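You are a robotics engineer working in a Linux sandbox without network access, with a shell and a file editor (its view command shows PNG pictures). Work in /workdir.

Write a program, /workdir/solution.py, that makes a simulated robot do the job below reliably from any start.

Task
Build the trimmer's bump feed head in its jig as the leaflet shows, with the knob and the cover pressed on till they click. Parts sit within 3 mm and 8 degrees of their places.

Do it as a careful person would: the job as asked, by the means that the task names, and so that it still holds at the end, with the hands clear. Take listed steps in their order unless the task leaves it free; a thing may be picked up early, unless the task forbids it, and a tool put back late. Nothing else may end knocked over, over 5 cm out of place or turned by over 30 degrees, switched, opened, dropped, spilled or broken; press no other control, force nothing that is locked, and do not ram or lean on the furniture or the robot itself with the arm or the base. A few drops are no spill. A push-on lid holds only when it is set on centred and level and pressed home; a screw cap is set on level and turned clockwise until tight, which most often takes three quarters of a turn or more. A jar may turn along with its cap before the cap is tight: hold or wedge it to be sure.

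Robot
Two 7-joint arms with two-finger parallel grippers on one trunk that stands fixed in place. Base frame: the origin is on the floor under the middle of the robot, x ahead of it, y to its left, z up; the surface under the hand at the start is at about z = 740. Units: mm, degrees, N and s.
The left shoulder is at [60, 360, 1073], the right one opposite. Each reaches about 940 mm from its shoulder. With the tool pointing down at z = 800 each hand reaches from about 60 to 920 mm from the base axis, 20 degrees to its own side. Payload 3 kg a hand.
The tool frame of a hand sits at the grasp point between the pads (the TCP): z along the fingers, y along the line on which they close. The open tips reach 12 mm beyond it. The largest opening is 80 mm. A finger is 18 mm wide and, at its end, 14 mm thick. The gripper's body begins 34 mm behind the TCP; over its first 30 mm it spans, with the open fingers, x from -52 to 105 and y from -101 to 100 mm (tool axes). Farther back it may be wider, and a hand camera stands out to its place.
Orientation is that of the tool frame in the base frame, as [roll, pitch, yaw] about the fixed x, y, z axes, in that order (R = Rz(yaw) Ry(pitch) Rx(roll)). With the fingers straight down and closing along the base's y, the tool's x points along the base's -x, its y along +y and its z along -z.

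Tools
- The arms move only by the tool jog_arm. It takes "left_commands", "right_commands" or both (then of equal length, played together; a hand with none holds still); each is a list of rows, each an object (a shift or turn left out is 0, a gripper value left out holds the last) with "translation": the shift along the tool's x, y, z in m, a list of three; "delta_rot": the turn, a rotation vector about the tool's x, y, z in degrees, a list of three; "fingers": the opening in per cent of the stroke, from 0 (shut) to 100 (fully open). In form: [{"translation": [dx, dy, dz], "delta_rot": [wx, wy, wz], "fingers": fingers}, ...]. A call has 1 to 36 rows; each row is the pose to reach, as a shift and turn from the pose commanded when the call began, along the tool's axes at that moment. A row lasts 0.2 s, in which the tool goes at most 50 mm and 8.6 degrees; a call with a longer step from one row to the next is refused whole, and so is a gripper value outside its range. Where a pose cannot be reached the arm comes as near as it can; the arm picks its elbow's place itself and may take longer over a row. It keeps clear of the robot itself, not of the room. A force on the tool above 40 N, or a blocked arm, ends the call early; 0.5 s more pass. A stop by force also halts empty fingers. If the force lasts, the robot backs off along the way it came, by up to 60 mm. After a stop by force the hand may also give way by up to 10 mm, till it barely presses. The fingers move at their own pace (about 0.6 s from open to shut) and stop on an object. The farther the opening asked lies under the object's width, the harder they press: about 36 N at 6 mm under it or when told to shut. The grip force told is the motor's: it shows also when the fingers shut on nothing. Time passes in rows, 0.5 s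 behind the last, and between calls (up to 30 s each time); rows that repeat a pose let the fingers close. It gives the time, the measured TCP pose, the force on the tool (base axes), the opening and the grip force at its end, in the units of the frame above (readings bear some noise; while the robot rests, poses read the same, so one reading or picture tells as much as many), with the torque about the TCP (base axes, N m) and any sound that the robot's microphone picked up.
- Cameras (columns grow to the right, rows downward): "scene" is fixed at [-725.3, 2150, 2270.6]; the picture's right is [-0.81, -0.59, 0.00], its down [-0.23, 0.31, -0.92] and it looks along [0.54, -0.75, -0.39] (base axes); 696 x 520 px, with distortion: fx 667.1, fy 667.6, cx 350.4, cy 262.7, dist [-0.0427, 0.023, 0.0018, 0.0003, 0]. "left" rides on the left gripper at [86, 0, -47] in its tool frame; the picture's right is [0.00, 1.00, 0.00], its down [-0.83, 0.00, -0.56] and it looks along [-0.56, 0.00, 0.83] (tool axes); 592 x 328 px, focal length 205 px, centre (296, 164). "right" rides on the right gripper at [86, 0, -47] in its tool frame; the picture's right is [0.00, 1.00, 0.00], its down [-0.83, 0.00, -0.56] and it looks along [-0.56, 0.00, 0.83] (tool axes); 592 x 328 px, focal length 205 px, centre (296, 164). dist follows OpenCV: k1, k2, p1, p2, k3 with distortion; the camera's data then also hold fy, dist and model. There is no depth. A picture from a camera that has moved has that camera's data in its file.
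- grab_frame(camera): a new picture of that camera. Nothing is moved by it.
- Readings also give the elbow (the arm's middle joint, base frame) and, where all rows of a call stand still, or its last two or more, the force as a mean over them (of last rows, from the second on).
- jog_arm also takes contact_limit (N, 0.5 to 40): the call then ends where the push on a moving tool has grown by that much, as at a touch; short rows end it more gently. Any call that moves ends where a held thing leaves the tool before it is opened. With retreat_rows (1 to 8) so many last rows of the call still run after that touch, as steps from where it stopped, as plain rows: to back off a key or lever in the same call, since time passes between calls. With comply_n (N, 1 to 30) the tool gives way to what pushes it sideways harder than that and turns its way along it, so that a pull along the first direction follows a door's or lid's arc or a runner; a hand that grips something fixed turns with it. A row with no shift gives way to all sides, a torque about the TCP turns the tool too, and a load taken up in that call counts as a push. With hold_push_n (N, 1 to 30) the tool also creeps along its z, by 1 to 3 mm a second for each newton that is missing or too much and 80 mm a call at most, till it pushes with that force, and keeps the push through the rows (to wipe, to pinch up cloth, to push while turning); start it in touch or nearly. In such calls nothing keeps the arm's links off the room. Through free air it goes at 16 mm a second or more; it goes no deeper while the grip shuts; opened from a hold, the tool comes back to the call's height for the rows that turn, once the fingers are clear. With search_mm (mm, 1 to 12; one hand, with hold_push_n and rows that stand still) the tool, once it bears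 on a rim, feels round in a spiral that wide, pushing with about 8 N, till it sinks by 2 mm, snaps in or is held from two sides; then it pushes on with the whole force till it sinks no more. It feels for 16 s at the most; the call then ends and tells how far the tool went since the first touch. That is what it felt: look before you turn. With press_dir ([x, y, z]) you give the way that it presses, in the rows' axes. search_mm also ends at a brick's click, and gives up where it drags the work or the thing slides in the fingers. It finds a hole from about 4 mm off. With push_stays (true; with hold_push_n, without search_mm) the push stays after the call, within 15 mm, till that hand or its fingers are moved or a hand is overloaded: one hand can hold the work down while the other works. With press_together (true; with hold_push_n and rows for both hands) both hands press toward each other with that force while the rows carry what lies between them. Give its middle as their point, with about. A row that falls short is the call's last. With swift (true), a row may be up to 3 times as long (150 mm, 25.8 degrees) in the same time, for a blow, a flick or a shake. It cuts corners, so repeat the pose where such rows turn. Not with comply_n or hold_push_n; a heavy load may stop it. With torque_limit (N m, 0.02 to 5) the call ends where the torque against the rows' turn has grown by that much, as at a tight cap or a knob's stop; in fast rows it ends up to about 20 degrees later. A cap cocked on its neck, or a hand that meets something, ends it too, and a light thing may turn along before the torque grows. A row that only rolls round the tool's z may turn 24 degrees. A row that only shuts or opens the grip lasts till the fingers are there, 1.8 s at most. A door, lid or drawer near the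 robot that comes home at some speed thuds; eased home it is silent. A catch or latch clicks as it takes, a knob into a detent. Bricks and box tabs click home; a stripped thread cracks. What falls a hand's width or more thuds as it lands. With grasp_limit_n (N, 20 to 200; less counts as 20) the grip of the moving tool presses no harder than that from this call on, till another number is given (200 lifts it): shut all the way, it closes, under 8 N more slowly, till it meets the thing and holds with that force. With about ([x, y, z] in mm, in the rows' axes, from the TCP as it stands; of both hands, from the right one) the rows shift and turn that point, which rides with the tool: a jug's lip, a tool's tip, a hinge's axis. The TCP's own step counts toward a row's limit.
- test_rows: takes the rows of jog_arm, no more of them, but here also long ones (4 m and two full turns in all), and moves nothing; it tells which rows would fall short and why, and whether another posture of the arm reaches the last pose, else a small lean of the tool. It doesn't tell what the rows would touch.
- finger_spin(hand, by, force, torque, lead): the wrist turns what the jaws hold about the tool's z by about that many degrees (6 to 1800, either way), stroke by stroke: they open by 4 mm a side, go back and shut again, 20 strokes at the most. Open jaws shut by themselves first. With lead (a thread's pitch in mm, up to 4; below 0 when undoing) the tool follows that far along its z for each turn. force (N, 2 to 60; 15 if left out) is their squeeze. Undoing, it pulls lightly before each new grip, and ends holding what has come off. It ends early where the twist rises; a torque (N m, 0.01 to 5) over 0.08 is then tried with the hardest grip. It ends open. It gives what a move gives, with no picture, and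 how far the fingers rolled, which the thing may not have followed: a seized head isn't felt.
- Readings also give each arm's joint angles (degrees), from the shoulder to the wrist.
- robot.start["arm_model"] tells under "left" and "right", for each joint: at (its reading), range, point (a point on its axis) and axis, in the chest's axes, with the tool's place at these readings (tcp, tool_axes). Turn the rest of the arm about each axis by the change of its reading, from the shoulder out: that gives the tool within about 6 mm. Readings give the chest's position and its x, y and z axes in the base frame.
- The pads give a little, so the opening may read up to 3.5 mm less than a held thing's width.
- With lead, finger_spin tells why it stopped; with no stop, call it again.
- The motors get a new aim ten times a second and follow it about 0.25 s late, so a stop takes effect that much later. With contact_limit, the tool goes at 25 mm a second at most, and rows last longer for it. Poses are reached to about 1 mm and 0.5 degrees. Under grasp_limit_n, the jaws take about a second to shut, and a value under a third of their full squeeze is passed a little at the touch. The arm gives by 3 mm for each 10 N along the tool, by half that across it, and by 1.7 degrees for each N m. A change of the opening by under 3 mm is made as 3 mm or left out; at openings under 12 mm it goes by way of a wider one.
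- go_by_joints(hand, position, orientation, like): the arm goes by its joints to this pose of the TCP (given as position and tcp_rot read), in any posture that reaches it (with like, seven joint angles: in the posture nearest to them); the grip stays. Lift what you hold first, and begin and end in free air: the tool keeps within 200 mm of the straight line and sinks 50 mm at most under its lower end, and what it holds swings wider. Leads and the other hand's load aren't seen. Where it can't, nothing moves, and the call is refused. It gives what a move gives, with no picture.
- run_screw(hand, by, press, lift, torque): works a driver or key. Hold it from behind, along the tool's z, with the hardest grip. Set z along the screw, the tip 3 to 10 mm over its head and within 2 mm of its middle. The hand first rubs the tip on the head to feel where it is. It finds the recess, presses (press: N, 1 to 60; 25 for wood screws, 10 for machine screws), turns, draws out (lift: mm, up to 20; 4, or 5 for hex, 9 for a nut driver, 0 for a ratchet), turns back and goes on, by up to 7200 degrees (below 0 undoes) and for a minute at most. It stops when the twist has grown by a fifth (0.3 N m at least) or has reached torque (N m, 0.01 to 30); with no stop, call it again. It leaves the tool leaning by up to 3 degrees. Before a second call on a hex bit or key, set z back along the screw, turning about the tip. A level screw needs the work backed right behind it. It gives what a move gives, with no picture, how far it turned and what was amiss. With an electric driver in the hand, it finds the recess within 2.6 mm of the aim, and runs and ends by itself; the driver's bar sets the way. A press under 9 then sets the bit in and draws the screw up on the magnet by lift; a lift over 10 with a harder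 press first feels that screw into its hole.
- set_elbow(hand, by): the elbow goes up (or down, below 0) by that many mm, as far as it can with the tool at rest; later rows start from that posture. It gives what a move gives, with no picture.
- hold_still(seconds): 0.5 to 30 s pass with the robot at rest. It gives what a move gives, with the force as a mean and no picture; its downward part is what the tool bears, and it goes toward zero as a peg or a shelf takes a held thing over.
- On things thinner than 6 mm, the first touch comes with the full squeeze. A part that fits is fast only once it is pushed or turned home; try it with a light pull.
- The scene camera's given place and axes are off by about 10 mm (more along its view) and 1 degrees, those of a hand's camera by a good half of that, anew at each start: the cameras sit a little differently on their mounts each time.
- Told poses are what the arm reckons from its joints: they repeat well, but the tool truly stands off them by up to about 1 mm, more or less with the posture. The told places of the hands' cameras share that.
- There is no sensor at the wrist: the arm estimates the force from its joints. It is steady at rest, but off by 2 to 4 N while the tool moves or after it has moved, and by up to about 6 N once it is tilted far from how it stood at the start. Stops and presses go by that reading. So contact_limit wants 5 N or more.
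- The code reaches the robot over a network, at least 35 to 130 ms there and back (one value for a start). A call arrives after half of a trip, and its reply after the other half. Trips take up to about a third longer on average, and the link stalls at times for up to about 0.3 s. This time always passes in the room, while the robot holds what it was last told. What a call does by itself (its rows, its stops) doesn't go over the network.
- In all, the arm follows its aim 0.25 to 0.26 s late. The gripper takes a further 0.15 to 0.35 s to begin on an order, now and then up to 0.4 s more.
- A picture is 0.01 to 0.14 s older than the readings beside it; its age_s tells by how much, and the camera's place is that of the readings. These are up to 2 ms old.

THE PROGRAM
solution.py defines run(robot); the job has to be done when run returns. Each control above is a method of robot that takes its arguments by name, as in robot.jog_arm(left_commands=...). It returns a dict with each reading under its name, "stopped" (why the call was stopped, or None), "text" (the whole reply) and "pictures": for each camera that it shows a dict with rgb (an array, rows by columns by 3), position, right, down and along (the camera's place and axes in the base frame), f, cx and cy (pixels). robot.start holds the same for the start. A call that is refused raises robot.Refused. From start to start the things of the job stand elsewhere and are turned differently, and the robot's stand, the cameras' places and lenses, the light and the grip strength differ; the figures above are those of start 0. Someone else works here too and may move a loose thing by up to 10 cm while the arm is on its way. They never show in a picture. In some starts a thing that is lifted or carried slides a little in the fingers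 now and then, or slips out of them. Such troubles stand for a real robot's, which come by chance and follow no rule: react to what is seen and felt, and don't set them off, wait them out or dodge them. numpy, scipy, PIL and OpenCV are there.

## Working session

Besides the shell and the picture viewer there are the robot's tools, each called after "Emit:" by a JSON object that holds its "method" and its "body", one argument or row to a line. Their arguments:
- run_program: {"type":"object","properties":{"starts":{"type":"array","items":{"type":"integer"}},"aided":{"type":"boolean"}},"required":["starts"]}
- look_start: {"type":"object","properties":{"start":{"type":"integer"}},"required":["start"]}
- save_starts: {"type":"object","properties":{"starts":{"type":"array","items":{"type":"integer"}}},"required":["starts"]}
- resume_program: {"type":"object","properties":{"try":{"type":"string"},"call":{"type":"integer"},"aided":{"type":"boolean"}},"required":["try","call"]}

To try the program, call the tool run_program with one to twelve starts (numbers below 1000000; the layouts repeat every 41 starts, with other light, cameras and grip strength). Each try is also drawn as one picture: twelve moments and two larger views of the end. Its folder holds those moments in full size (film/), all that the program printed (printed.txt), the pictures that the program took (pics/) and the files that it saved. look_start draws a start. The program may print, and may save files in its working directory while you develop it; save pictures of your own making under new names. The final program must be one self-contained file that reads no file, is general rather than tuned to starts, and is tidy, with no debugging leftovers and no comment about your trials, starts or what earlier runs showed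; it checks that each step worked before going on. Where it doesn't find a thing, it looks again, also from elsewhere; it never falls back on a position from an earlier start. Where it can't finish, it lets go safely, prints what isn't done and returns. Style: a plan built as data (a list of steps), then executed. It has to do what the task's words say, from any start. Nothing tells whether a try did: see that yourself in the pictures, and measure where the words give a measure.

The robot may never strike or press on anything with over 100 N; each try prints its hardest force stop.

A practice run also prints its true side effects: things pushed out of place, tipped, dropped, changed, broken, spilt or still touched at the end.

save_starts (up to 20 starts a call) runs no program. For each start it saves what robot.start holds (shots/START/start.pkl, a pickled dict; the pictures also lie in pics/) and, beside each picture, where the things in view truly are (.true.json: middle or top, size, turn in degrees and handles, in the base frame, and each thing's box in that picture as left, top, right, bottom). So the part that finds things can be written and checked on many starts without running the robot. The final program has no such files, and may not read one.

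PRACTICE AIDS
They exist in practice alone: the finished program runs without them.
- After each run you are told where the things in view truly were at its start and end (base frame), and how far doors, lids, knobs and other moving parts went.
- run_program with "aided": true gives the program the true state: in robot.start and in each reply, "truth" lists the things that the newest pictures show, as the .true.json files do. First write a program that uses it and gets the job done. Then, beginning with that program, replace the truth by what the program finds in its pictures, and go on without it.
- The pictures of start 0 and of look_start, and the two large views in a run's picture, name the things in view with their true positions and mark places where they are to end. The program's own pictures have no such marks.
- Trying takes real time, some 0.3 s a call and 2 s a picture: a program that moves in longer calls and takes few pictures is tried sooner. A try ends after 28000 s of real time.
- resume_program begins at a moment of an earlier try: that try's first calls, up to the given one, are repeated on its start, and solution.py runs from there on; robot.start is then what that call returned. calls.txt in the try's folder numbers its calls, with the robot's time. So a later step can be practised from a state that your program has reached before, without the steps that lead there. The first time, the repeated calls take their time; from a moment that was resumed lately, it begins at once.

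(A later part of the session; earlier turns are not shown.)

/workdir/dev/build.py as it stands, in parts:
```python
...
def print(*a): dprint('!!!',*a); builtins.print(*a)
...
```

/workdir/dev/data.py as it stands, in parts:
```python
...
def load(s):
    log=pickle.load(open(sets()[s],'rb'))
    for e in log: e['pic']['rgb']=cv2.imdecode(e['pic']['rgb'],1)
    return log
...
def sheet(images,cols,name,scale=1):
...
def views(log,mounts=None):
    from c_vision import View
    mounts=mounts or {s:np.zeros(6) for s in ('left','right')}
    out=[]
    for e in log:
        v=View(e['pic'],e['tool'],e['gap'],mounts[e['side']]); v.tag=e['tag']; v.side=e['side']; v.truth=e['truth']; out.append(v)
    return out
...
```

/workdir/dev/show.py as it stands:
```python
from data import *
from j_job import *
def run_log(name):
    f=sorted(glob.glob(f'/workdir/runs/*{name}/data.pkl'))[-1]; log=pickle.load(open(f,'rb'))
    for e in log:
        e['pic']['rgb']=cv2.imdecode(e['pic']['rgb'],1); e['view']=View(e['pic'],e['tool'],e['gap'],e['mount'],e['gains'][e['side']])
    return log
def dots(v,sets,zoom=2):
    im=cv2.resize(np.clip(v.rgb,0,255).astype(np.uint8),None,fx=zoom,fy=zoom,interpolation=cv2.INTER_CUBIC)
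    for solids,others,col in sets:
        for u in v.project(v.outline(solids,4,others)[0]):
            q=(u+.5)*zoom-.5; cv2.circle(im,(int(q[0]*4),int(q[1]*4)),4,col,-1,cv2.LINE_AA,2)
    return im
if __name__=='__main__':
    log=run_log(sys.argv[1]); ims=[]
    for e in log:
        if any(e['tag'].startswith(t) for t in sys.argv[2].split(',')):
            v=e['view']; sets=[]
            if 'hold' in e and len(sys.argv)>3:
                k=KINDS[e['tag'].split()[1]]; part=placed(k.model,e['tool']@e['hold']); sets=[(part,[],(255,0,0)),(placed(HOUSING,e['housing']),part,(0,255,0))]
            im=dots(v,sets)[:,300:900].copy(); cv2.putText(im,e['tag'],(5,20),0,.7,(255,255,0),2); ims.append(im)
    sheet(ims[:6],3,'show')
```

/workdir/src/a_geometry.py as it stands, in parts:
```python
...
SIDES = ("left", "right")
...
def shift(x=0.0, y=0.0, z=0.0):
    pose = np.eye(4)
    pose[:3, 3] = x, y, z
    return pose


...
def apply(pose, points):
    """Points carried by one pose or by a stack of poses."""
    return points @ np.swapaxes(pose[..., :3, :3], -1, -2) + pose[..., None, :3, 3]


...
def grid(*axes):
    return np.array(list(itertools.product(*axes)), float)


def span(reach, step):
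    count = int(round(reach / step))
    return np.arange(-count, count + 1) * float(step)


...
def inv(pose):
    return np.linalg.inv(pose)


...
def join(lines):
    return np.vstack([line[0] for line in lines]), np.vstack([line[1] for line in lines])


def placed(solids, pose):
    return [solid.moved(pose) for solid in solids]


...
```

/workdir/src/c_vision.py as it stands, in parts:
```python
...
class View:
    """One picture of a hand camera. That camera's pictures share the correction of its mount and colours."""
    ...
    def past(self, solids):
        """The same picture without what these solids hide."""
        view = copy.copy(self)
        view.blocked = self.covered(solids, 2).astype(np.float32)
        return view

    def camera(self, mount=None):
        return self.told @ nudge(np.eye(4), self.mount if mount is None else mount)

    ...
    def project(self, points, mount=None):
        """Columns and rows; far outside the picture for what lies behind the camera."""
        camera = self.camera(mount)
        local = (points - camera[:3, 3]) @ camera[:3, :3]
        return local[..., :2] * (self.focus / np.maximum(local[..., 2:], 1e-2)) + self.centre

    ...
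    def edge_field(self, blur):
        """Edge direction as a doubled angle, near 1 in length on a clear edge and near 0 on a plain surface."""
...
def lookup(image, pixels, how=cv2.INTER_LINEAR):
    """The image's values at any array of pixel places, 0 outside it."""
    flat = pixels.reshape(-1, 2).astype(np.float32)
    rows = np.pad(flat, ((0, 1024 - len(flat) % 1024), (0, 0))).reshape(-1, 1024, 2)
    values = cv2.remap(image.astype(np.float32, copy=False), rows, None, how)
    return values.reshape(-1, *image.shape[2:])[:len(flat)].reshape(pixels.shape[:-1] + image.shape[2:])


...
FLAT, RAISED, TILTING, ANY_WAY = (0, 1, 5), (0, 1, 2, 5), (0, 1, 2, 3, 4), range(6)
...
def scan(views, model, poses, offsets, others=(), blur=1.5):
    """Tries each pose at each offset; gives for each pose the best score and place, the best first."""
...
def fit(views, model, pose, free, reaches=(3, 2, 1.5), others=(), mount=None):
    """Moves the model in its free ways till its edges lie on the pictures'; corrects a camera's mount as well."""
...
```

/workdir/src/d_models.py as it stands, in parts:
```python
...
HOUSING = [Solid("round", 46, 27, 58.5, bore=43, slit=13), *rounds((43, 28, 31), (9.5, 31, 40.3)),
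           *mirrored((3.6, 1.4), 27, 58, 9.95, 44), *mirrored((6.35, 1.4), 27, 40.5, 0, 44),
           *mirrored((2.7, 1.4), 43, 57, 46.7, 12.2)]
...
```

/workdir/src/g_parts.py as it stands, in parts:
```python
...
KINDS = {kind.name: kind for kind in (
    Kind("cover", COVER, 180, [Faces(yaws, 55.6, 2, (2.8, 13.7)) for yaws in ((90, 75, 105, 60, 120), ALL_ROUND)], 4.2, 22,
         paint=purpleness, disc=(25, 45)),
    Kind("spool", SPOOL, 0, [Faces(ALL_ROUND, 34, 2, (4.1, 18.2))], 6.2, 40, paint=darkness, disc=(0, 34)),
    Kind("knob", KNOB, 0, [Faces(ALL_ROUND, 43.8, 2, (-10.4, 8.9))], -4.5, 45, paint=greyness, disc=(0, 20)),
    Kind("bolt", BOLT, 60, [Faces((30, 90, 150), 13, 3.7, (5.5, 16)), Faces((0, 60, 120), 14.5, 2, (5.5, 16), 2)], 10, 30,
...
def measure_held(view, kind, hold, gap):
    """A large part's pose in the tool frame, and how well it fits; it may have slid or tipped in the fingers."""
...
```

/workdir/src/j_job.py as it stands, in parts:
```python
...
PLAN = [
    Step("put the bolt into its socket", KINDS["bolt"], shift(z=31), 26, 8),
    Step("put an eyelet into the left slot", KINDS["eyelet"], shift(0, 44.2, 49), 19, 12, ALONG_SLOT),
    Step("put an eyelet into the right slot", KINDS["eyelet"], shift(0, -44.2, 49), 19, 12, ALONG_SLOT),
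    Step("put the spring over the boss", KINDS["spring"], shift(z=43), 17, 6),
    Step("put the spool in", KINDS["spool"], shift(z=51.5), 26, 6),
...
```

```bash
cd /workdir && python3 dev/rep.py 023 | cut -c1-420; sed -n '/right slot/,$p' runs/023_start19/log.txt | cut -c1-170 | head -48
```

```text
11 (11) | bol:r . | eye:lS(20.2) eye:lS(12.3) eye:lS(10.1) eye:l . | eye:l 17 . | spr:lS(8.6) spr:l 10 F . | spo:l . | kno:l . c | cov:r 3 c [352 t594] end
12 (12) | bol:r . | eye:l . | eye:l . | spr:l <the spring is no longer where it was.> spr:l . | spo:l . | kno:l . c | cov:r 2 c [313 t527] end
13 (13) | bol:l 4 F . | eye:lS(13.9) eye:lS(12.2) eye:l 19 19 19 . | eye:lS(12.8) eye:l(7.5) 20 . | spr:r . | spo:l 22 F . | kno:r . c | cov:r 3 c [334 t601] end
14 (14) | bol:r . | eye:l . | eye:l(8.1) . | spr:r <the spring is no longer where it was.> spr:r . | spo:l . | kno:r . c | cov:r 2 c [322 t536] end
15 (15) | bol:l 21 F 12 AGAIN 22 F 10 AGAIN 17 F 9 AGAIN <the bolt does not go in.> bol:lS(8.2) bol:l 20 F . | eye:l . | eye:r(6.9) . | spr:lS(16.6) spr:l . | spo:l . | kno:l . c | cov:r 2 c [352 t617] end
16 (16) | bol:r . | eye:l 18 . | eye:l 18 . | spr:l 10 F -2 | spo:l 20 F 3 | kno:r . c | cov:r 3 c [267 t449] end
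17 (17) | bol:r . | eye:rS(15.4) eye:rS(11.2) eye:rS(9.0) eye:r . | eye:l 18 18 . | spr:r . | spo:l . | kno:r . c | cov:r 2 c [332 t568] end
18 (18) | bol:r 3 F . | eye:lS(14.5) eye:lS(12.2) eye:lS(10.0) eye:l . | eye:rS(18.4) eye:r 16 . | spr:l 10 F . | spo:l . | kno:l . c | cov:r 3 c [355 t640] end
19 (19) | bol:l(6.1) 3 F . | eye:rS(12.0) eye:r . | eye:lS(16.1) eye:lS(12.1) eye:lS(25.5) eye:lS(25.5) eye:lS(25.5) eye:lS(25.5) eye:lS(25.5) eye:lS(25.5) eye:lS(25.5) eye:lS(25.5) eye:lS(25.5) eye:lS(25.5) eye:lS(25.5) eye:lS(25.5) <it did not work in any attempt. Not done: put an eyelet into the right> [417 t726] end
20 (20) | bol:r . | SURVEYF eye:rS(20.3) eye:rS(15.2) eye:rS(13.5) eye:r . | eye:r . | spr:l 9 F . | spo:r . | kno:l . c | cov:l 3 c [356 t641] end
21 (21) | bol:r . | eye:rS(15.7) eye:r . | eye:l . | spr:lS(15.5) spr:lS(8.4) spr:l . | spo:l . | kno:r . c | cov:r 3 c [324 t564] end
22 (22) | bol:l 4 F . | eye:l . | eye:lS(19.0) eye:l . | spr:r . | spo:l STOP:the held thing left the tool <the left arm did not get where it was sent: stopped (left hand): the h> spo:l . | kno:l . c | cov:r 2 c [326 t551] end
[145 t270] ===== put an eyelet into the right slot
   made out eyelet 0.84 [696.2  41.8 745.2] 90 53 [0.5  0.56 0.84 0.52 0.59] 3
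   move left 4 inf
   move right 4 inf
   move left 11 16.1
[155 t286] prepared eyelet left stage 16.1 tool [180. -10. 158.] TRUE-est [-1.2 -0.8 -0.1] yaw 68.0 tilt 90 (est yaw 52.7 tilt 90.0)
   confirm 1.0 0.8
[162 t307] gripped 17.4 off [ 0.1  0.6 -0.3] TRUE-est [-1.2  1.2 -0.1] yaw 20.0 tilt 90 (est yaw 52.8 tilt 90.0)
[166 t314] put down 0.0 TRUE-est [-1.3  0.7 -0.1] yaw 29.0 tilt 90 (est yaw 52.7 tilt 90.0)
[168 t316] let go TRUE-est [-1.3  0.7 -0.1] yaw -110.0 tilt 90 (est yaw 52.7 tilt 90.0)
   made out eyelet 0.85 [576.6 -28.4 745.7] 90 69 [0.52 0.54 0.85 0.53 0.56] 3
   move left 4 12.1
   move right 4 inf
[174 t324] prepared eyelet left stage 12.1 tool [180.  28. -21.] TRUE-est [-1.6 -0.6 -0.1] yaw -110.0 tilt 90 (est yaw 68.8 tilt 90.0)
   confirm 1.0 0.66
[180 t340] gripped 17.4 off [ 0.3 -0.7  0.4] TRUE-est [-0.6  1.4 -0.1] yaw -20.0 tilt 90 (est yaw 68.8 tilt 90.0)
[186 t352] put down 11.4 TRUE-est [ 0.7  0.7 10.2] yaw 30.0 tilt 165 (est yaw -60.0 tilt 15.0)
[188 t354] let go TRUE-est [-1.3  4.7 -0.8] yaw 27.0 tilt 180 (est yaw -60.0 tilt 0.0)
   made out eyelet 0.77 [576.5 -24.7 749.4] 0 116 [0.77 0.73 0.59 0.36 0.48] 3
   move left 0 inf
   move right 0 inf
   move left 24 25.5
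[195 t364] prepared eyelet left stage 25.5 tool [180.   0.  26.] TRUE-est [-1.5 -0.3  0. ] yaw 27.0 tilt 180 (est yaw 116.5 tilt 0.0)
   confirm 1.0 0.71
[201 t377] gripped 17.7 off [-0.6  0.4  0.5] TRUE-est [-1.5 -0.3  0. ] yaw 26.0 tilt 180 (est yaw 116.5 tilt 0.0)
[205 t383] put down -0.1 TRUE-est [-1.3  0.7  0. ] yaw -30.0 tilt 180 (est yaw 60.0 tilt 0.0)
[207 t386] let go None
   made out eyelet 0.85 [576.3 -28.4 750.1] 0 60 [0.85 0.79 0.58 0.36 0.49] 3
   move left 0 inf
   move right 0 inf
   move left 24 25.5
[213 t393] prepared eyelet left stage 25.5 tool [180.   0. -30.] None
   confirm 1.0 0.7
[219 t407] gripped 17.7 off [-0.2  0.2 -0.1] TRUE-est [-1.3  0.4  0. ] yaw -30.0 tilt 180 (est yaw 60.0 tilt 0.0)
[223 t412] put down -0.1 TRUE-est [-1.3  0.7  0. ] yaw -30.0 tilt 180 (est yaw 60.0 tilt 0.0)
[225 t415] let go TRUE-est [-1.3  0.7  0. ] yaw -30.0 tilt 180 (est yaw 60.0 tilt 0.0)
   made out eyelet 0.84 [577.  -28.8 750.4] 0 60 [0.84 0.78 0.53 0.36 0.49] 3
   move left 0 inf
   move right 0 inf
   move left 24 25.5
[231 t422] prepared eyelet left stage 25.5 tool [180.   0. -30.] TRUE-est [-2.  -0.2  0. ] yaw -30.0 tilt 180 (est yaw 60.0 tilt 0.0)
   confirm 1.0 0.67
[237 t437] gripped 17.7 off [ 0.3 -0.3 -0.4] TRUE-est [-1.   0.8  0. ] yaw -30.0 tilt 180 (est yaw 60.0 tilt 0.0)
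[241 t442] put down 0.0 TRUE-est [-0.3  0.7  0. ] yaw -30.0 tilt 180 (est yaw 60.0 tilt 0.0)
[243 t445] let go None
   made out eyelet 0.83 [577.  -29.  750.1] 0 59 [0.83 0.78 0.59 0.35 0.48] 3
   move left 0 inf
   move right 0 inf
```

```bash
cd /workdir && sed -n '/put the bolt/,/left slot/p' runs/023_start15/log.txt | grep -v "made out\|peak\|move " | cut -c1-170 | head -60; grep -h -A1 "^housing" runs/023_start13/log.txt | cut -c1-120
```

```text
[0 t0] ===== put the bolt into its socket
kit 1.59 0.43
leaflet 0.39
tries [0.53]
calibrated right [ 2.  -1.4 -7.3  0.1  0.1  0.1] [745.5 -21.2 741. ] -0.0 0.53
tries [0.53]
calibrated left [-1.5 -2.1  3.2  0.1 -0.   0.3] [745.  -19.2 740.6] -0.0 0.53
leaflet 0.45
[76 t137] prepared bolt left fit 2.0 tool [180.   0. 120.] TRUE-est [ 0.3 -1.3 -0. ] yaw 150.0 tilt 0 (est yaw 0.0 tilt 0.0)
   confirm 1.0 0.81
[82 t151] gripped 12.0 off [ 0.   0.2 -0.2] TRUE-est [ 0.1 -1.3 -0. ] yaw 150.0 tilt 1 (est yaw 0.0 tilt 0.0)
housing [-0.8 -0.   0. ] 0.0 0.48
[87 t158]     TRUE-est [ 0.8 -0.8 -0.5] yaw -90.0 tilt 0 (est yaw 0.0 tilt 0.0)
[89 t162]    sunk 21.2 off [-0.2 -0.9] TRUE-est [-0.1  0.9 -1.8] yaw -90.0 tilt 1 (est yaw 120.2 tilt 0.2)
[90 t169]    felt stopped in row 3 (left hand): it sank and bears again, or is held from two sides; the commanded pose
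[91 t170]    sunk 12.4 off [-0.6 -0.2] TRUE-est [-1.9 -1.   1. ] yaw -89.0 tilt 13 (est yaw 120.2 tilt 0.3)
[91 t170] again 12.4
housing [0.1 0.2 0. ] 0.1 0.53
[94 t172]     TRUE-est [ 0.7 -1.  -0.5] yaw -90.0 tilt 0 (est yaw 0.1 tilt 0.0)
[96 t176]    sunk 21.8 off [-0.1 -0.8] TRUE-est [-1.1 -1.3  1.6] yaw -89.0 tilt 11 (est yaw 119.7 tilt 0.1)
[97 t181]    felt stopped in row 3 (left hand): it sank and bears again, or is held from two sides; the commanded pose
[98 t182]    sunk 9.9 off [-0.5  0. ] TRUE-est [-1.  -0.5  2.5] yaw -89.0 tilt 11 (est yaw 120.1 tilt 0.4)
[98 t182] again 9.9
housing [-0.1 -0.1  0. ] 0.1 0.53
[101 t184]     TRUE-est [ 0.7 -0.9 -0.5] yaw -90.0 tilt 0 (est yaw 0.1 tilt 0.0)
[103 t188]    sunk 16.8 off [ 0.3 -0.8] TRUE-est [-0.8 -0.5  2.6] yaw -89.0 tilt 11 (est yaw 120.1 tilt 0.1)
[104 t193]    felt stopped in row 3 (left hand): it sank and bears again, or is held from two sides; the commanded pose
[105 t194]    sunk 8.8 off [-0.2 -0.1] TRUE-est [-0.9 -0.9  3.6] yaw -89.0 tilt 11 (est yaw 120.2 tilt 0.3)
[105 t194] again 8.8
!!! To put the bolt into its socket, it tries again: the bolt does not go in.
[111 t205] put down -1.8 TRUE-est [-1.   1.1  0. ] yaw 151.0 tilt 10 (est yaw 0.0 tilt 0.0)
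[113 t207] let go TRUE-est [  1.  -17.9 -10. ] yaw -157.0 tilt 83 (est yaw 0.0 tilt 0.0)
[119 t214] prepared bolt left stage 8.2 tool [180.  28. -63.] TRUE-est [ 0.9 -4.3  0.2] yaw -157.0 tilt 83 (est yaw 26.8 tilt 83.0)
   confirm 1.0 0.6
[126 t232] gripped 14.0 off [-0.1  0.3  0.7] TRUE-est [-0.4 -1.2  0.2] yaw -157.0 tilt 83 (est yaw 26.8 tilt 83.0)
[131 t243] put down -0.3 TRUE-est [-0.   0.1  0. ] yaw -69.0 tilt 0 (est yaw 150.0 tilt 0.0)
[133 t246] let go TRUE-est [-0.   0.1  0. ] yaw -69.0 tilt 0 (est yaw 150.0 tilt 0.0)
[139 t253] prepared bolt left fit 2.0 tool [180.   0. 141.] TRUE-est [ 0.2 -0.9 -0. ] yaw -69.0 tilt 0 (est yaw 21.2 tilt 0.0)
   confirm 1.0 0.81
[146 t271] gripped 12.0 off [ 0.1 -0.2  0.1] TRUE-est [ 0.2 -0.9 -0. ] yaw -69.0 tilt 2 (est yaw 21.3 tilt 0.0)
housing [ 0.1 -0.4  0. ] -0.1 0.53
[151 t277]     TRUE-est [ 0.7 -0.4 -0.5] yaw -90.0 tilt 0 (est yaw 0.0 tilt 0.0)
[153 t281]    sunk 20.5 off [-0.1 -0.1] TRUE-est [ 0.5  1.6 -1.1] yaw 30.0 tilt 2 (est yaw 120.4 tilt 0.2)
[154 t287]    felt stopped in row 3 (left hand): it sank and bears again, or is held from two sides; the commanded pose
[155 t288]    sunk -0.1 off [-0.2 -0.2] TRUE-est [ 0.4  0.8 -0.5] yaw 30.0 tilt 0 (est yaw 120.0 tilt 0.2)
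[160 t296] pressed 0.2 TRUE-est [ 0.7 -1.4 -0.6] yaw 30.0 tilt 0 (est yaw 120.0 tilt 0.0)
[161 t298] ===== put an eyelet into the left slot
housing [-0.3 -0.1  0. ] -0.0 0.55
[84 t159]     TRUE-est [-0.9 -1.3  1.6] yaw -90.0 tilt 0 (est yaw 0.0 tilt 0.0)
--
housing [-1.2 -0.   0. ] 0.0 0.57
[149 t285]     TRUE-est [-1.7 -1.3  1.6] yaw -90.0 tilt 0 (est yaw 0.1 tilt 0.0)
--
housing [-0.1  0.5  0. ] -0.8 0.56
[205 t378]     TRUE-est [-0.6 -1.9  1.6] yaw -91.0 tilt 0 (est yaw -0.7 tilt 0.0)
--
housing [-1.5  0.3  0. ] -0.3 0.45
[238 t433]     TRUE-est [ 1.5 -0.7  0.1] yaw -90.0 tilt 0 (est yaw -0.2 tilt 0.0)
--
housing [0.3 0.1 0. ] 1.1 0.51
[266 t479]     TRUE-est [-0.9 -2.   1.6] yaw -90.0 tilt 0 (est yaw 0.4 tilt 0.0)
--
housing [-4.2 -4.7  0. ] 0.5 0.4
[297 t541]     TRUE-est [0.6 0.  0.1] yaw -90.0 tilt 0 (est yaw 0.3 tilt 0.0)
--
housing [0.6 0.7 0. ] 0.3 0.4
[323 t580]     TRUE-est [ 1.  -0.6  0.1] yaw -90.0 tilt 0 (est yaw 0.7 tilt 0.0)
```

```bash
cd /workdir/dev; cat > s_sym.py <<'EOF'
from show import *
import re
np.set_printoptions(precision=2)
def steady(views):
    return np.median([v.edge_field(0.8) for v in views],0).astype(np.float32)
ims=[]
def sym(views,gap):
    field=steady(views); view=views[-1]
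    # points in the finger's region, mirrored through the tool's middle plane
    pts=grid([7],gap/2+np.arange(-4,22,.4),np.arange(-25,22,.4))
    offs=grid([0],span(3,.1),span(2,.25)); best=[]
    for _,y,z in offs:
        a=lookup(field,view.project(apply(view.tool,pts+[0,y,z])))
        b=lookup(field,view.project(apply(view.tool,pts*[1,-1,1]+[0,y,-z])))*[1,-1]
        best.append((a*b).sum()/np.sqrt((a*a).sum()*(b*b).sum()))
    k=np.argmax(best); return offs[k][1:],best[k],field
for name in sys.argv[1:]:
    log=run_log(name)
    for side in SIDES:
        es=[]
        for e in log:
            if e['tag'] not in('over','survey','housing'): break
            if e['side']==side: es.append(e)
        o,q,f=sym([e['view'] for e in es],80)
        ys=[(e['tag'][4:7],round(measure_held(e['view'],KINDS[e['tag'][4:]],e['hold'],e['gap'])[1][1,3],1)) for e in log if 'hold' in e and e['side']==side and KINDS[e['tag'][4:]].paint]
        print(name,side,o,round(q,2),' '.join(f'{a}:{b}' for a,b in ys))
        ims.append(np.uint8(np.clip(np.linalg.norm(f,axis=2)*255,0,255)))
sheet(ims[:4],2,'show')
EOF
python3 s_sym.py 023_start{11,12,13,14,15,16,17,18} 021_start{0,1,10}
```

```text
023_start11 left [0.6 0. ] 0.81 spo:-0.7 kno:-0.4
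023_start11 right [0.1  0.25] 0.81 cov:0.5
023_start12 left [0.9  0.25] 0.77 spo:-0.1 kno:0.1
023_start12 right [0.5 0. ] 0.82 cov:-0.3
023_start13 left [-0.6  0. ] 0.9 spo:0.1
023_start13 right [0.4 0. ] 0.93 kno:-0.5 cov:0.2
023_start14 left [-0.7  0. ] 0.85 spo:0.5
023_start14 right [-0.9  0. ] 0.82 kno:-0.4 cov:-0.7
023_start15 left [-0.6  0. ] 0.9 spo:1.7 kno:0.9
023_start15 right [-0.1  0. ] 0.87 cov:-0.9
023_start16 left [0.2 0. ] 0.88 spo:1.4
023_start16 right [-0.3  0. ] 0.71 kno:-0.2 cov:-1.6
023_start17 left [-1.3  0. ] 0.85 spo:1.2
023_start17 right [-0.9  0. ] 0.79 kno:-0.8 cov:-1.0
023_start18 left [-1.7  -0.25] 0.81 spo:-1.1 kno:-2.0
023_start18 right [-0.6  0. ] 0.8 cov:-1.2
021_start0 left [1. 0.] 0.74 spo:0.7
021_start0 right [-0.2  0. ] 0.85 kno:-0.5 cov:-1.3 cov:-0.9 cov:-0.4 cov:-1.1 cov:-0.9 cov:-0.6
021_start1 left [1.7 0. ] 0.75 spo:-1.4
021_start1 right [0.3 0. ] 0.9 kno:-0.1 cov:-0.6
021_start10 left [-1.6  0. ] 0.83 spo:-0.6 kno:-0.9
021_start10 right [0. 0.] 0.93 cov:-0.1
```

View /workdir/pics/show.png

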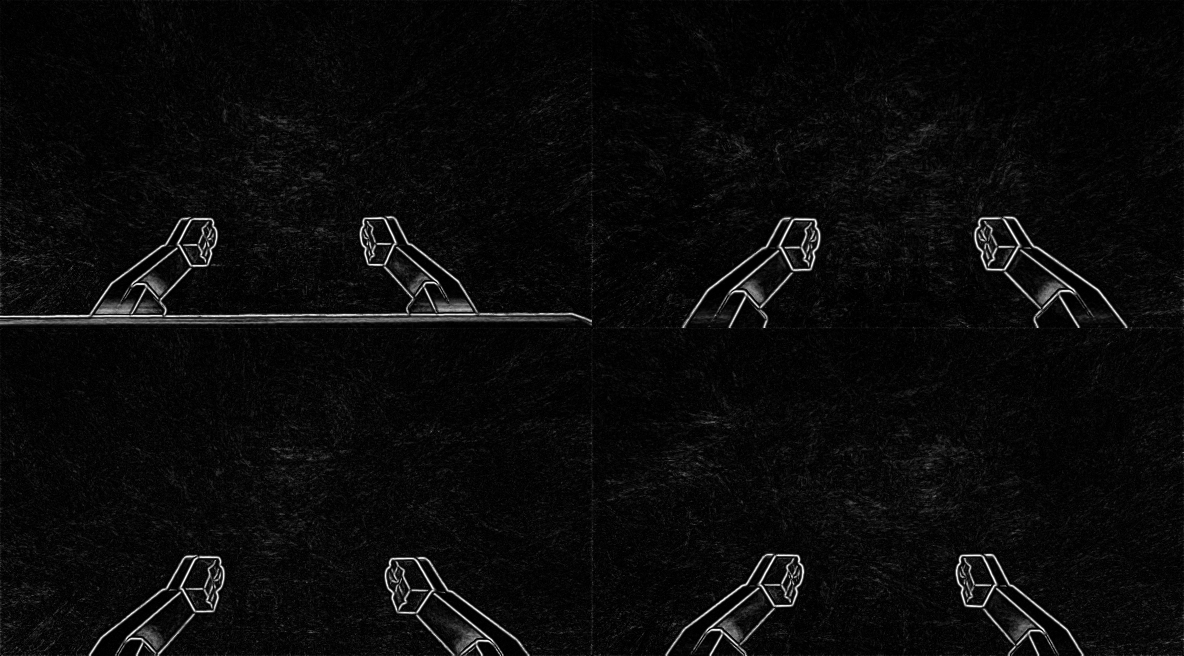

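```bash
cd /workdir/dev; cat > s_sym2.py <<'EOF'
from show import *
np.set_printoptions(precision=1)
def sym(views,gap):
    field=np.median([v.edge_field(0.8) for v in views],0).astype(np.float32); view=views[-1]
    pts=grid([7],gap/2+np.arange(-4,22,.4),np.arange(-25,22,.4))
    offs=grid([0],span(3,.1),span(.5,.25)); best=[]
    for _,y,z in offs:
        a=lookup(field,view.project(apply(view.tool,pts+[0,y,z])))
        b=lookup(field,view.project(apply(view.tool,pts*[1,-1,1]+[0,y,-z])))*[1,-1]
        best.append((a*b).sum()/np.sqrt((a*a).sum()*(b*b).sum()))
    return offs[np.argmax(best)][1],field,view
rows=[]; keep=[]
for d in sorted(glob.glob('/workdir/runs/02[13]_*')):
    name=d.split('/')[-1]; log=run_log(name)
    for side in SIDES:
        es=[]
        for e in log:
            if e['tag'] not in('over','survey','housing'): break
            if e['side']==side: es.append(e)
        o,field,view=sym([e['view'] for e in es],80); out=[]
        keep.append(dict(name=name,side=side,field=field.astype(np.float16),cam=inv(view.tool)@view.camera(),told=inv(view.tool)@view.told,f=view.focus,c=view.centre,gap=es[-1]['gap']))
        for e in log:
            if 'hold' not in e or e['side']!=side: continue
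            k=KINDS[e['tag'].split()[1]]; v=e['view']; hold=e['hold']; est=(e['tool']@hold)
            held=placed(k.model,est); n=[s.kind for s in PLAN].index(k)
            inside=[x for s in PLAN[:n] for x in placed(s.kind.model,e['housing']@s.seat)]
            v=v.past(held); _,h=scan([v],HOUSING,[e['housing']],grid(span(5,1),span(5,1),[0]),inside,1.2)[0]; h=fit([v],HOUSING,h,FLAT,(3,2,1.5),inside)
            th=[x for x in e['truth'] if 'housing' in x['name']]; tp=[x for x in e['truth'] if k.name in x['name'] and np.linalg.norm(x['centre']-est[:3,3])<12]
            if not th or not tp or tp[0]['tilt']%180>3: continue
            err=(tp[0]['centre']-est[:3,3])-(th[0]['centre']-(h@shift(z=35.9))[:3,3]); err=e['tool'][:3,:3].T@err
            r=[k.name,o,*err]
            if k.paint: r+=list((measure_held(e['view'],k,hold,e['gap'])[1]-hold)[:3,3])
            rows.append(r); out.append(f'{k.name[:3]}{err}')
        print(name[4:],side[0],round(o,1),*out)
pickle.dump((rows,keep),open('/tmp/sym.pkl','wb'))
for kind in KINDS:
    a=np.array([r[1:] for r in rows if r[0]==kind]); print(kind,len(a),'mean',a.mean(0).round(2).tolist(),'sd',a.std(0).round(2).tolist(),'corr %.2f'%np.corrcoef(a[:,0],a[:,2])[0,1],'resid %.2f'%np.std(a[:,2]-a[:,0]), ('held resid x %.2f y %.2f'%(np.std(a[:,1]-a[:,4]),np.std(a[:,2]-a[:,5]))) if a.shape[1]>4 else '')
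EOF
python3 s_sym2.py | tail -32
```

```text
start9 l 1.5 eye[-3.1 -0.1  0.8] eye[ 1.  -0.1 -0.4] spo[-0.8 -2.2  0.2] kno[ 1.3 -1.2 -0.4]
start9 r -0.2 bol[-1.1 -0.8  0.1] spr[-0.7  0.9  1. ] cov[ 0.7 -0.5  0.6]
start11 l 0.6 eye[-1.3 -0.7  0.3] eye[-1.6 -1.5  0.6] spr[ 0.4 -1.6  0.4] spo[-0.4 -1.2 -0.5] kno[ 1.  -0.3 -0.8]
start11 r 0.1 bol[-0.8  0.7  0.8] cov[-0.4  0.2  0.9]
start12 l 0.9 eye[-0.1 -0.8  0.1] eye[ 0.3 -1.2  0.7] spr[ 1.3 -0.1  0.1] spo[-0.6 -0.6 -0.2] kno[-2.4 -0.9 -1.4]
start12 r 0.5 bol[ 0.8  0.4 -0.2] cov[-0.6  0.6 -0.1]
start13 l -0.6 eye[-2.6  0.7  1.6] eye[ 0.9 -1.2  2.3] spo[-0.1  1.  -0.1]
start13 r 0.4 spr[-1.6  0.4 -1.2] kno[-0.9 -0.7 -0.8] cov[-0.1  0.3  0.7]
start14 l -0.7 eye[ 0.  -0.4 -0.1] eye[ 0.5 -0.5  0.4] spo[0.2 0.2 0.6]
start14 r -0.9 bol[0.5 0.4 1.2] spr[-0.   0.3  0.8] kno[ 0.3 -0.8  0.1] cov[ 0.3 -1.9  0.5]
start15 l -0.6 bol[-2.2  2.2  2.6] bol[-1.3  1.5  0.5] eye[ 0.2  0.6 -0.4] spr[-0.6  1.7  0.7] spo[-0.2  1.5  0. ] kno[-0.2  0.3 -1.2]
start15 r -0.1 eye[-0.3  0.4 -0.4] cov[-0.3 -1.8  0.5]
start16 l 0.2 eye[-1.8 -0.9  0.2] eye[-2.4 -1.7  0.7] spr[-1.5  1.7  0.6] spo[-0.2  1.2 -0.1]
start16 r -0.3 bol[-0.2 -0.8  0.1] kno[ 0.1  0.5 -0.4] cov[ 0.1 -1.2  0.7]
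start17 l -1.3 eye[-1.3 -1.  -0.1] spo[-0.8  1.2 -0.2]
start17 r -0.9 bol[ 0.9 -0.1  0.6] eye[ 1.1 -0.2  0. ] spr[-0.  -0.  -0.2] kno[-0.2 -0.6 -1. ] cov[ 0.1 -0.8 -0.4]
start18 l -1.7 eye[-0.2 -1.  -1.7] spr[ 0.4 -2.2 -0.5] spo[-0.1 -1.  -1.2] kno[-1.9 -1.9 -1.1]
start18 r -0.6 bol[ 1.1  0.2 -0.9] cov[-0.1 -1.3  0.6]
start19 l -0.9 bol[ 0.7  1.4 -0.5]
start19 r -0.3 eye[-0.7  0.1 -0. ]
start20 l -0.2 spr[ 0.8 -0.3  0.4] kno[-1.4 -0.4 -1. ] cov[-0.2  0.7 -0.3]
start20 r -0.1 bol[1.5 0.2 1. ] eye[-0.3  0.5  0.3] eye[-0.2  0.4  0.4] spo[-0.3 -0.3  0.3]
start21 l -0.7 eye[-0.3  0.3  0.6] spr[-0.9 -0.2 -0.9] spo[-0.2 -0.7 -0.4]
start21 r -0.9 bol[0.1 0.1 0.5] eye[ 1.2 -0.2 -0.1] kno[ 0.4 -1.  -0.6] cov[ 1.8 -0.7 -0.4]
start22 l 1.3 bol[-1.7  0.8 -0.3] eye[-0.6  0.7 -0.1] eye[-0.3  1.3 -0.1] spo[-0.2  1.   0.5] kno[-0.9  1.   0.2]
start22 r -0.2 spr[ 0.3  0.8 -0.3] cov[-1.1 -0.3 -0.2]
cover 27 mean [-0.2, 0.23, -0.46, 0.3, -0.17, -0.43, 0.16] sd [0.46, 0.86, 0.81, 1.01, 0.62, 0.62, 0.92] corr 0.43 resid 0.74 held resid x 0.59 y 0.55
spool 22 mean [-0.06, 0.08, -0.08, -0.13, 0.03, -0.01, -0.44] sd [1.0, 0.94, 1.07, 0.43, 1.19, 0.92, 0.69] corr -0.16 resid 1.58 held resid x 0.72 y 0.40
knob 22 mean [-0.09, -0.06, -0.24, -0.68, -1.37, -0.29, 0.65] sd [0.86, 1.17, 0.81, 0.49, 1.14, 0.7, 0.53] corr 0.41 resid 0.90 held resid x 0.48 y 0.50
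bolt 23 mean [-0.23, -0.17, 0.38, 0.47] sd [0.75, 0.93, 0.76, 0.74] corr 0.09 resid 1.02 
eyelet 45 mean [0.02, -0.2, 0.03, 0.25] sd [0.93, 1.46, 0.82, 0.88] corr 0.08 resid 1.19 
spring 22 mean [-0.21, 0.19, 0.3, 0.23] sd [0.72, 0.96, 1.09, 1.08] corr 0.25 resid 1.15 
```

```bash
cd /workdir/dev; cat > s_small.py <<'EOF'
from show import *
ims=[]
for name in sys.argv[1:]:
    for e in run_log(name):
        if 'hold' not in e: continue
        k=KINDS[e['tag'].split()[1]]
        if k.paint: continue
        v=e['view']; part=placed(k.model,e['tool']@e['hold']); z=4
        im=dots(v,[(part,[],(255,0,0))],z)
        c=(v.project(e['tool'][None,:3,3])[0]*z).astype(int); im=im[max(c[1]-260,0):c[1]+100,c[0]-180:c[0]+180].copy()
        cv2.putText(im,name[9:]+' '+e['side'][0],(5,20),0,.7,(255,255,0),2); ims.append(im)
sheet(ims[:15],5,'show')
EOF
python3 s_small.py 023_start15 023_start16 023_start11
```

```text
(no output)
```

View /workdir/pics/show.png

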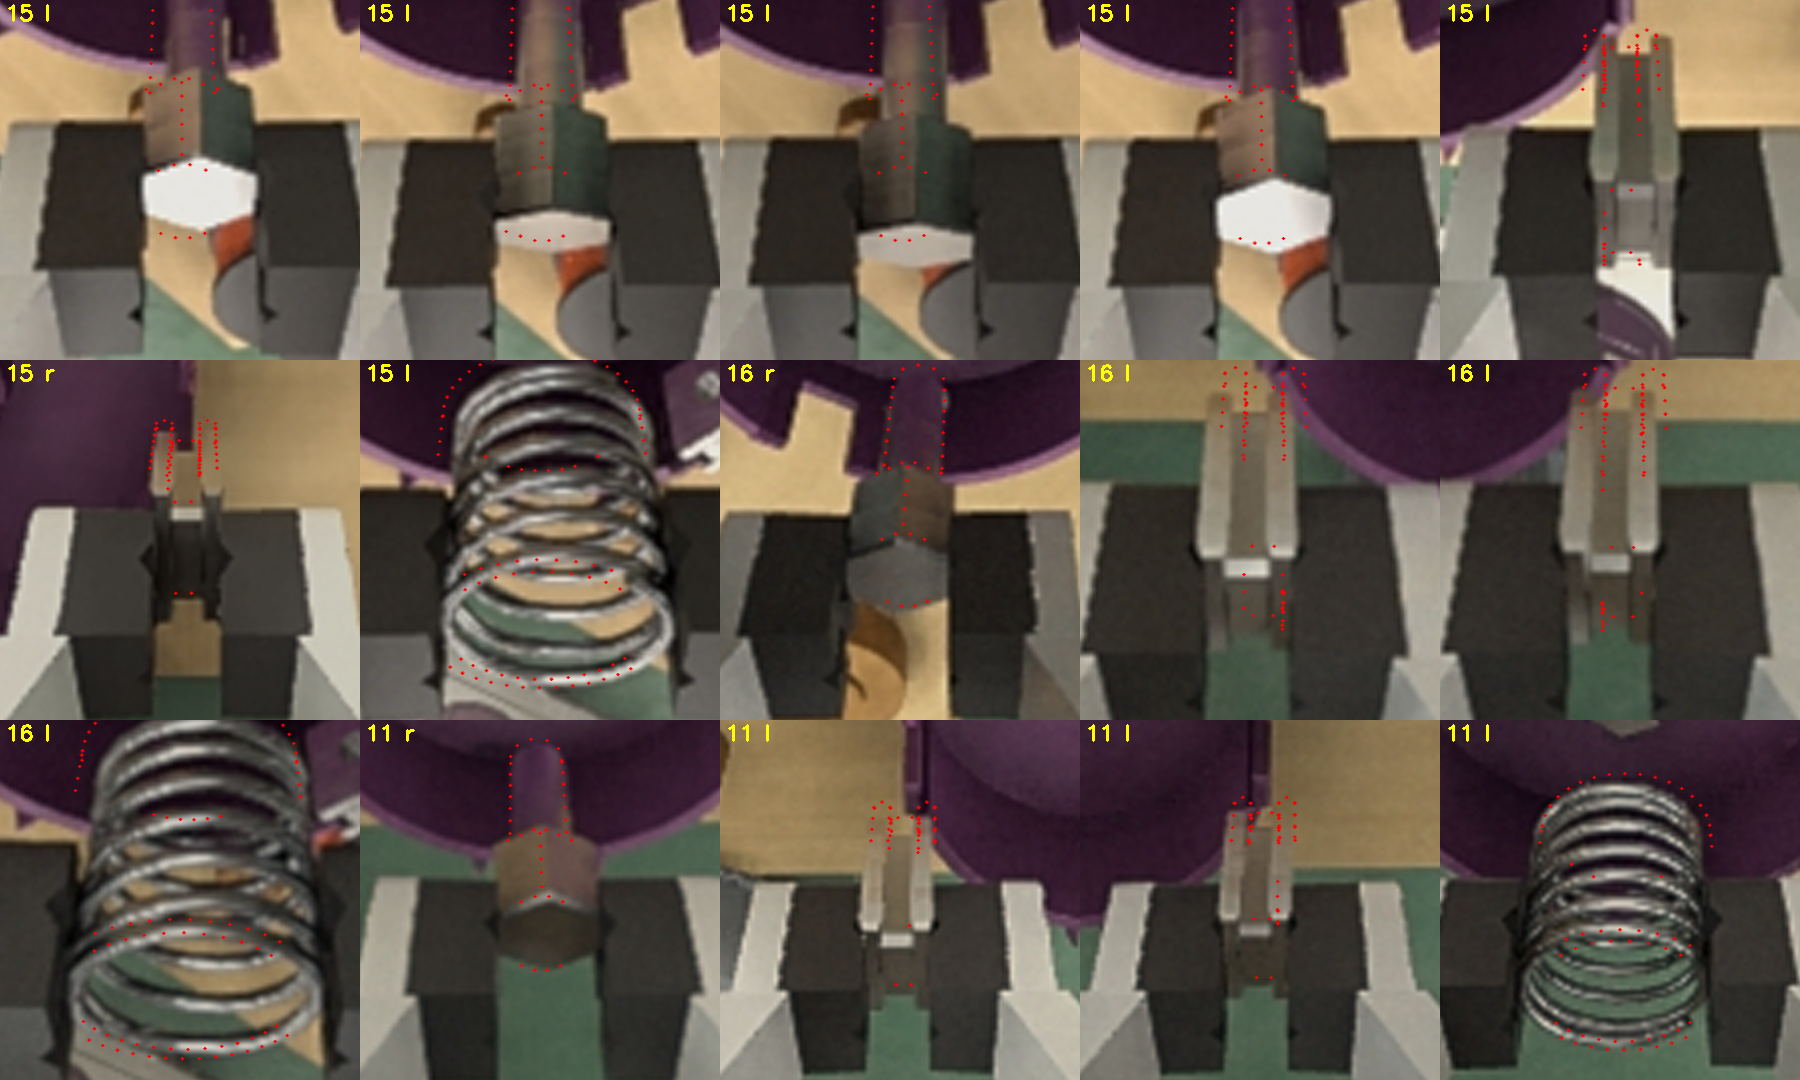

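```bash
cd /workdir/dev; cat > s_sym3.py <<'EOF'
from show import *
np.set_printoptions(precision=1)
def centre(view,gap,blur=0.8,zs=(-20,16),wide=18):
    field=view.edge_field(blur)
    pts=grid([9],np.arange(max(gap/2-6,1),gap/2+wide,.4),np.arange(*zs,.5)); offs=span(3.5,.1)
    def side(sign): return lookup(field,view.project(apply(view.tool,pts*[1,sign,1]+offs[:,None,None]*[0,1,0])))*[1,sign]
    m=(side(1)*side(-1)).sum(2).mean(1)
    return offs[m.argmax()],m.max()
rows=[]
if not os.path.exists('/tmp/aims.pkl'):
  aims=[]
  for d in sorted(glob.glob('/workdir/runs/02[13]_*')):
    name=d.split('/')[-1]
    for e in run_log(name):
        if 'hold' not in e: continue
        k=KINDS[e['tag'].split()[1]]; v=e['view']; hold=e['hold']; est=(e['tool']@hold)
        held=placed(k.model,est); n=[s.kind for s in PLAN].index(k)
        inside=[x for s in PLAN[:n] for x in placed(s.kind.model,e['housing']@s.seat)]
        v=v.past(held); _,h=scan([v],HOUSING,[e['housing']],grid(span(5,1),span(5,1),[0]),inside,1.2)[0]; h=fit([v],HOUSING,h,FLAT,(3,2,1.5),inside)
        h2=fit([v],HOUSING,h,RAISED,(2,1.5,1.5),inside)
        th=[x for x in e['truth'] if 'housing' in x['name']]; tp=[x for x in e['truth'] if k.name in x['name'] and np.linalg.norm(x['centre']-est[:3,3])<12]
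        if not th or not tp: continue
        err=[e['tool'][:3,:3].T@((tp[0]['centre']-est[:3,3])-(th[0]['centre']-(x@shift(z=35.9))[:3,3])) for x in (h,h2)]
        e.pop('view'); aims.append(dict(e,name=name,kind=k.name,err=err,tilt=tp[0]['tilt'],part=tp[0],h=h))
  pickle.dump(aims,open('/tmp/aims.pkl','wb'))
aims=pickle.load(open('/tmp/aims.pkl','rb'))
for a in aims: a['view']=View(a['pic'],a['tool'],a['gap'],a['mount'],a['gains'][a['side']])
if __name__=='__main__':
  for kind in KINDS:
    A=[a for a in aims if a['kind']==kind and a['tilt']%180<4]; E=np.array([a['err'] for a in A])
    print(kind,len(A),'flat',E[:,0].mean(0).round(2).tolist(),E[:,0].std(0).round(2).tolist(),'raised',E[:,1].mean(0).round(2).tolist(),E[:,1].std(0).round(2).tolist())
    for kw in (dict(),dict(blur=1.2),dict(zs=(-12,14)),dict(wide=24,zs=(-26,16))):
        c=np.array([centre(a['view'],a['gap'],**kw) for a in A]); r=E[:,0,1]-c[:,0]
        print('   ',kw,'resid mean %.2f sd %.2f max %.1f'%(r.mean(),r.std(),abs(r).max()),'q min %.3f'%c[:,1].min())
EOF
python3 s_sym3.py
```

```text
cover 27 flat [0.23, -0.46, 0.3] [0.86, 0.81, 1.01] raised [0.32, -0.45, -0.02] [0.83, 0.79, 1.09]
    {} resid mean -0.16 sd 0.53 max 1.1 q min 0.045
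    {'blur': 1.2} resid mean -0.16 sd 0.54 max 1.1 q min 0.065
    {'zs': (-12, 14)} resid mean -0.15 sd 0.52 max 1.1 q min 0.051
    {'wide': 24, 'zs': (-26, 16)} resid mean -0.16 sd 0.54 max 1.1 q min 0.039
spool 22 flat [0.08, -0.08, -0.13] [0.94, 1.07, 0.43] raised [0.1, -0.09, -0.23] [0.92, 1.08, 0.59]
    {} resid mean -0.16 sd 0.36 max 1.0 q min 0.043
    {'blur': 1.2} resid mean -0.15 sd 0.38 max 1.0 q min 0.059
    {'zs': (-12, 14)} resid mean -0.14 sd 0.37 max 1.0 q min 0.058
    {'wide': 24, 'zs': (-26, 16)} resid mean -0.15 sd 0.37 max 1.0 q min 0.035
knob 22 flat [-0.06, -0.24, -0.68] [1.17, 0.81, 0.49] raised [-0.07, -0.24, -0.62] [1.2, 0.81, 0.61]
    {} resid mean 0.04 sd 0.45 max 1.1 q min 0.050
    {'blur': 1.2} resid mean 0.05 sd 0.46 max 1.2 q min 0.069
    {'zs': (-12, 14)} resid mean 0.05 sd 0.45 max 1.1 q min 0.059
    {'wide': 24, 'zs': (-26, 16)} resid mean 0.05 sd 0.46 max 1.1 q min 0.035
bolt 23 flat [-0.17, 0.38, 0.47] [0.93, 0.76, 0.74] raised [-0.2, 0.38, 0.53] [0.96, 0.76, 0.92]
    {} resid mean 0.09 sd 0.35 max 0.8 q min 0.040
    {'blur': 1.2} resid mean 0.09 sd 0.38 max 0.8 q min 0.054
    {'zs': (-12, 14)} resid mean 0.08 sd 0.35 max 0.7 q min 0.048
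    {'wide': 24, 'zs': (-26, 16)} resid mean 0.08 sd 0.35 max 0.7 q min 0.029
eyelet 45 flat [-0.2, 0.03, 0.25] [1.46, 0.82, 0.88] raised [-0.21, 0.04, 0.28] [1.47, 0.81, 0.92]
    {} resid mean -0.02 sd 0.43 max 1.0 q min 0.039
    {'blur': 1.2} resid mean -0.02 sd 0.43 max 1.0 q min 0.053
    {'zs': (-12, 14)} resid mean -0.02 sd 0.43 max 1.0 q min 0.051
    {'wide': 24, 'zs': (-26, 16)} resid mean -0.02 sd 0.43 max 1.0 q min 0.033
spring 22 flat [0.19, 0.3, 0.23] [0.96, 1.09, 1.08] raised [0.13, 0.3, 0.4] [0.98, 1.09, 1.15]
    {} resid mean 0.15 sd 0.46 max 1.0 q min 0.041
    {'blur': 1.2} resid mean 0.14 sd 0.47 max 0.9 q min 0.053
    {'zs': (-12, 14)} resid mean 0.14 sd 0.44 max 0.9 q min 0.051
    {'wide': 24, 'zs': (-26, 16)} resid mean 0.16 sd 0.46 max 1.0 q min 0.029
```

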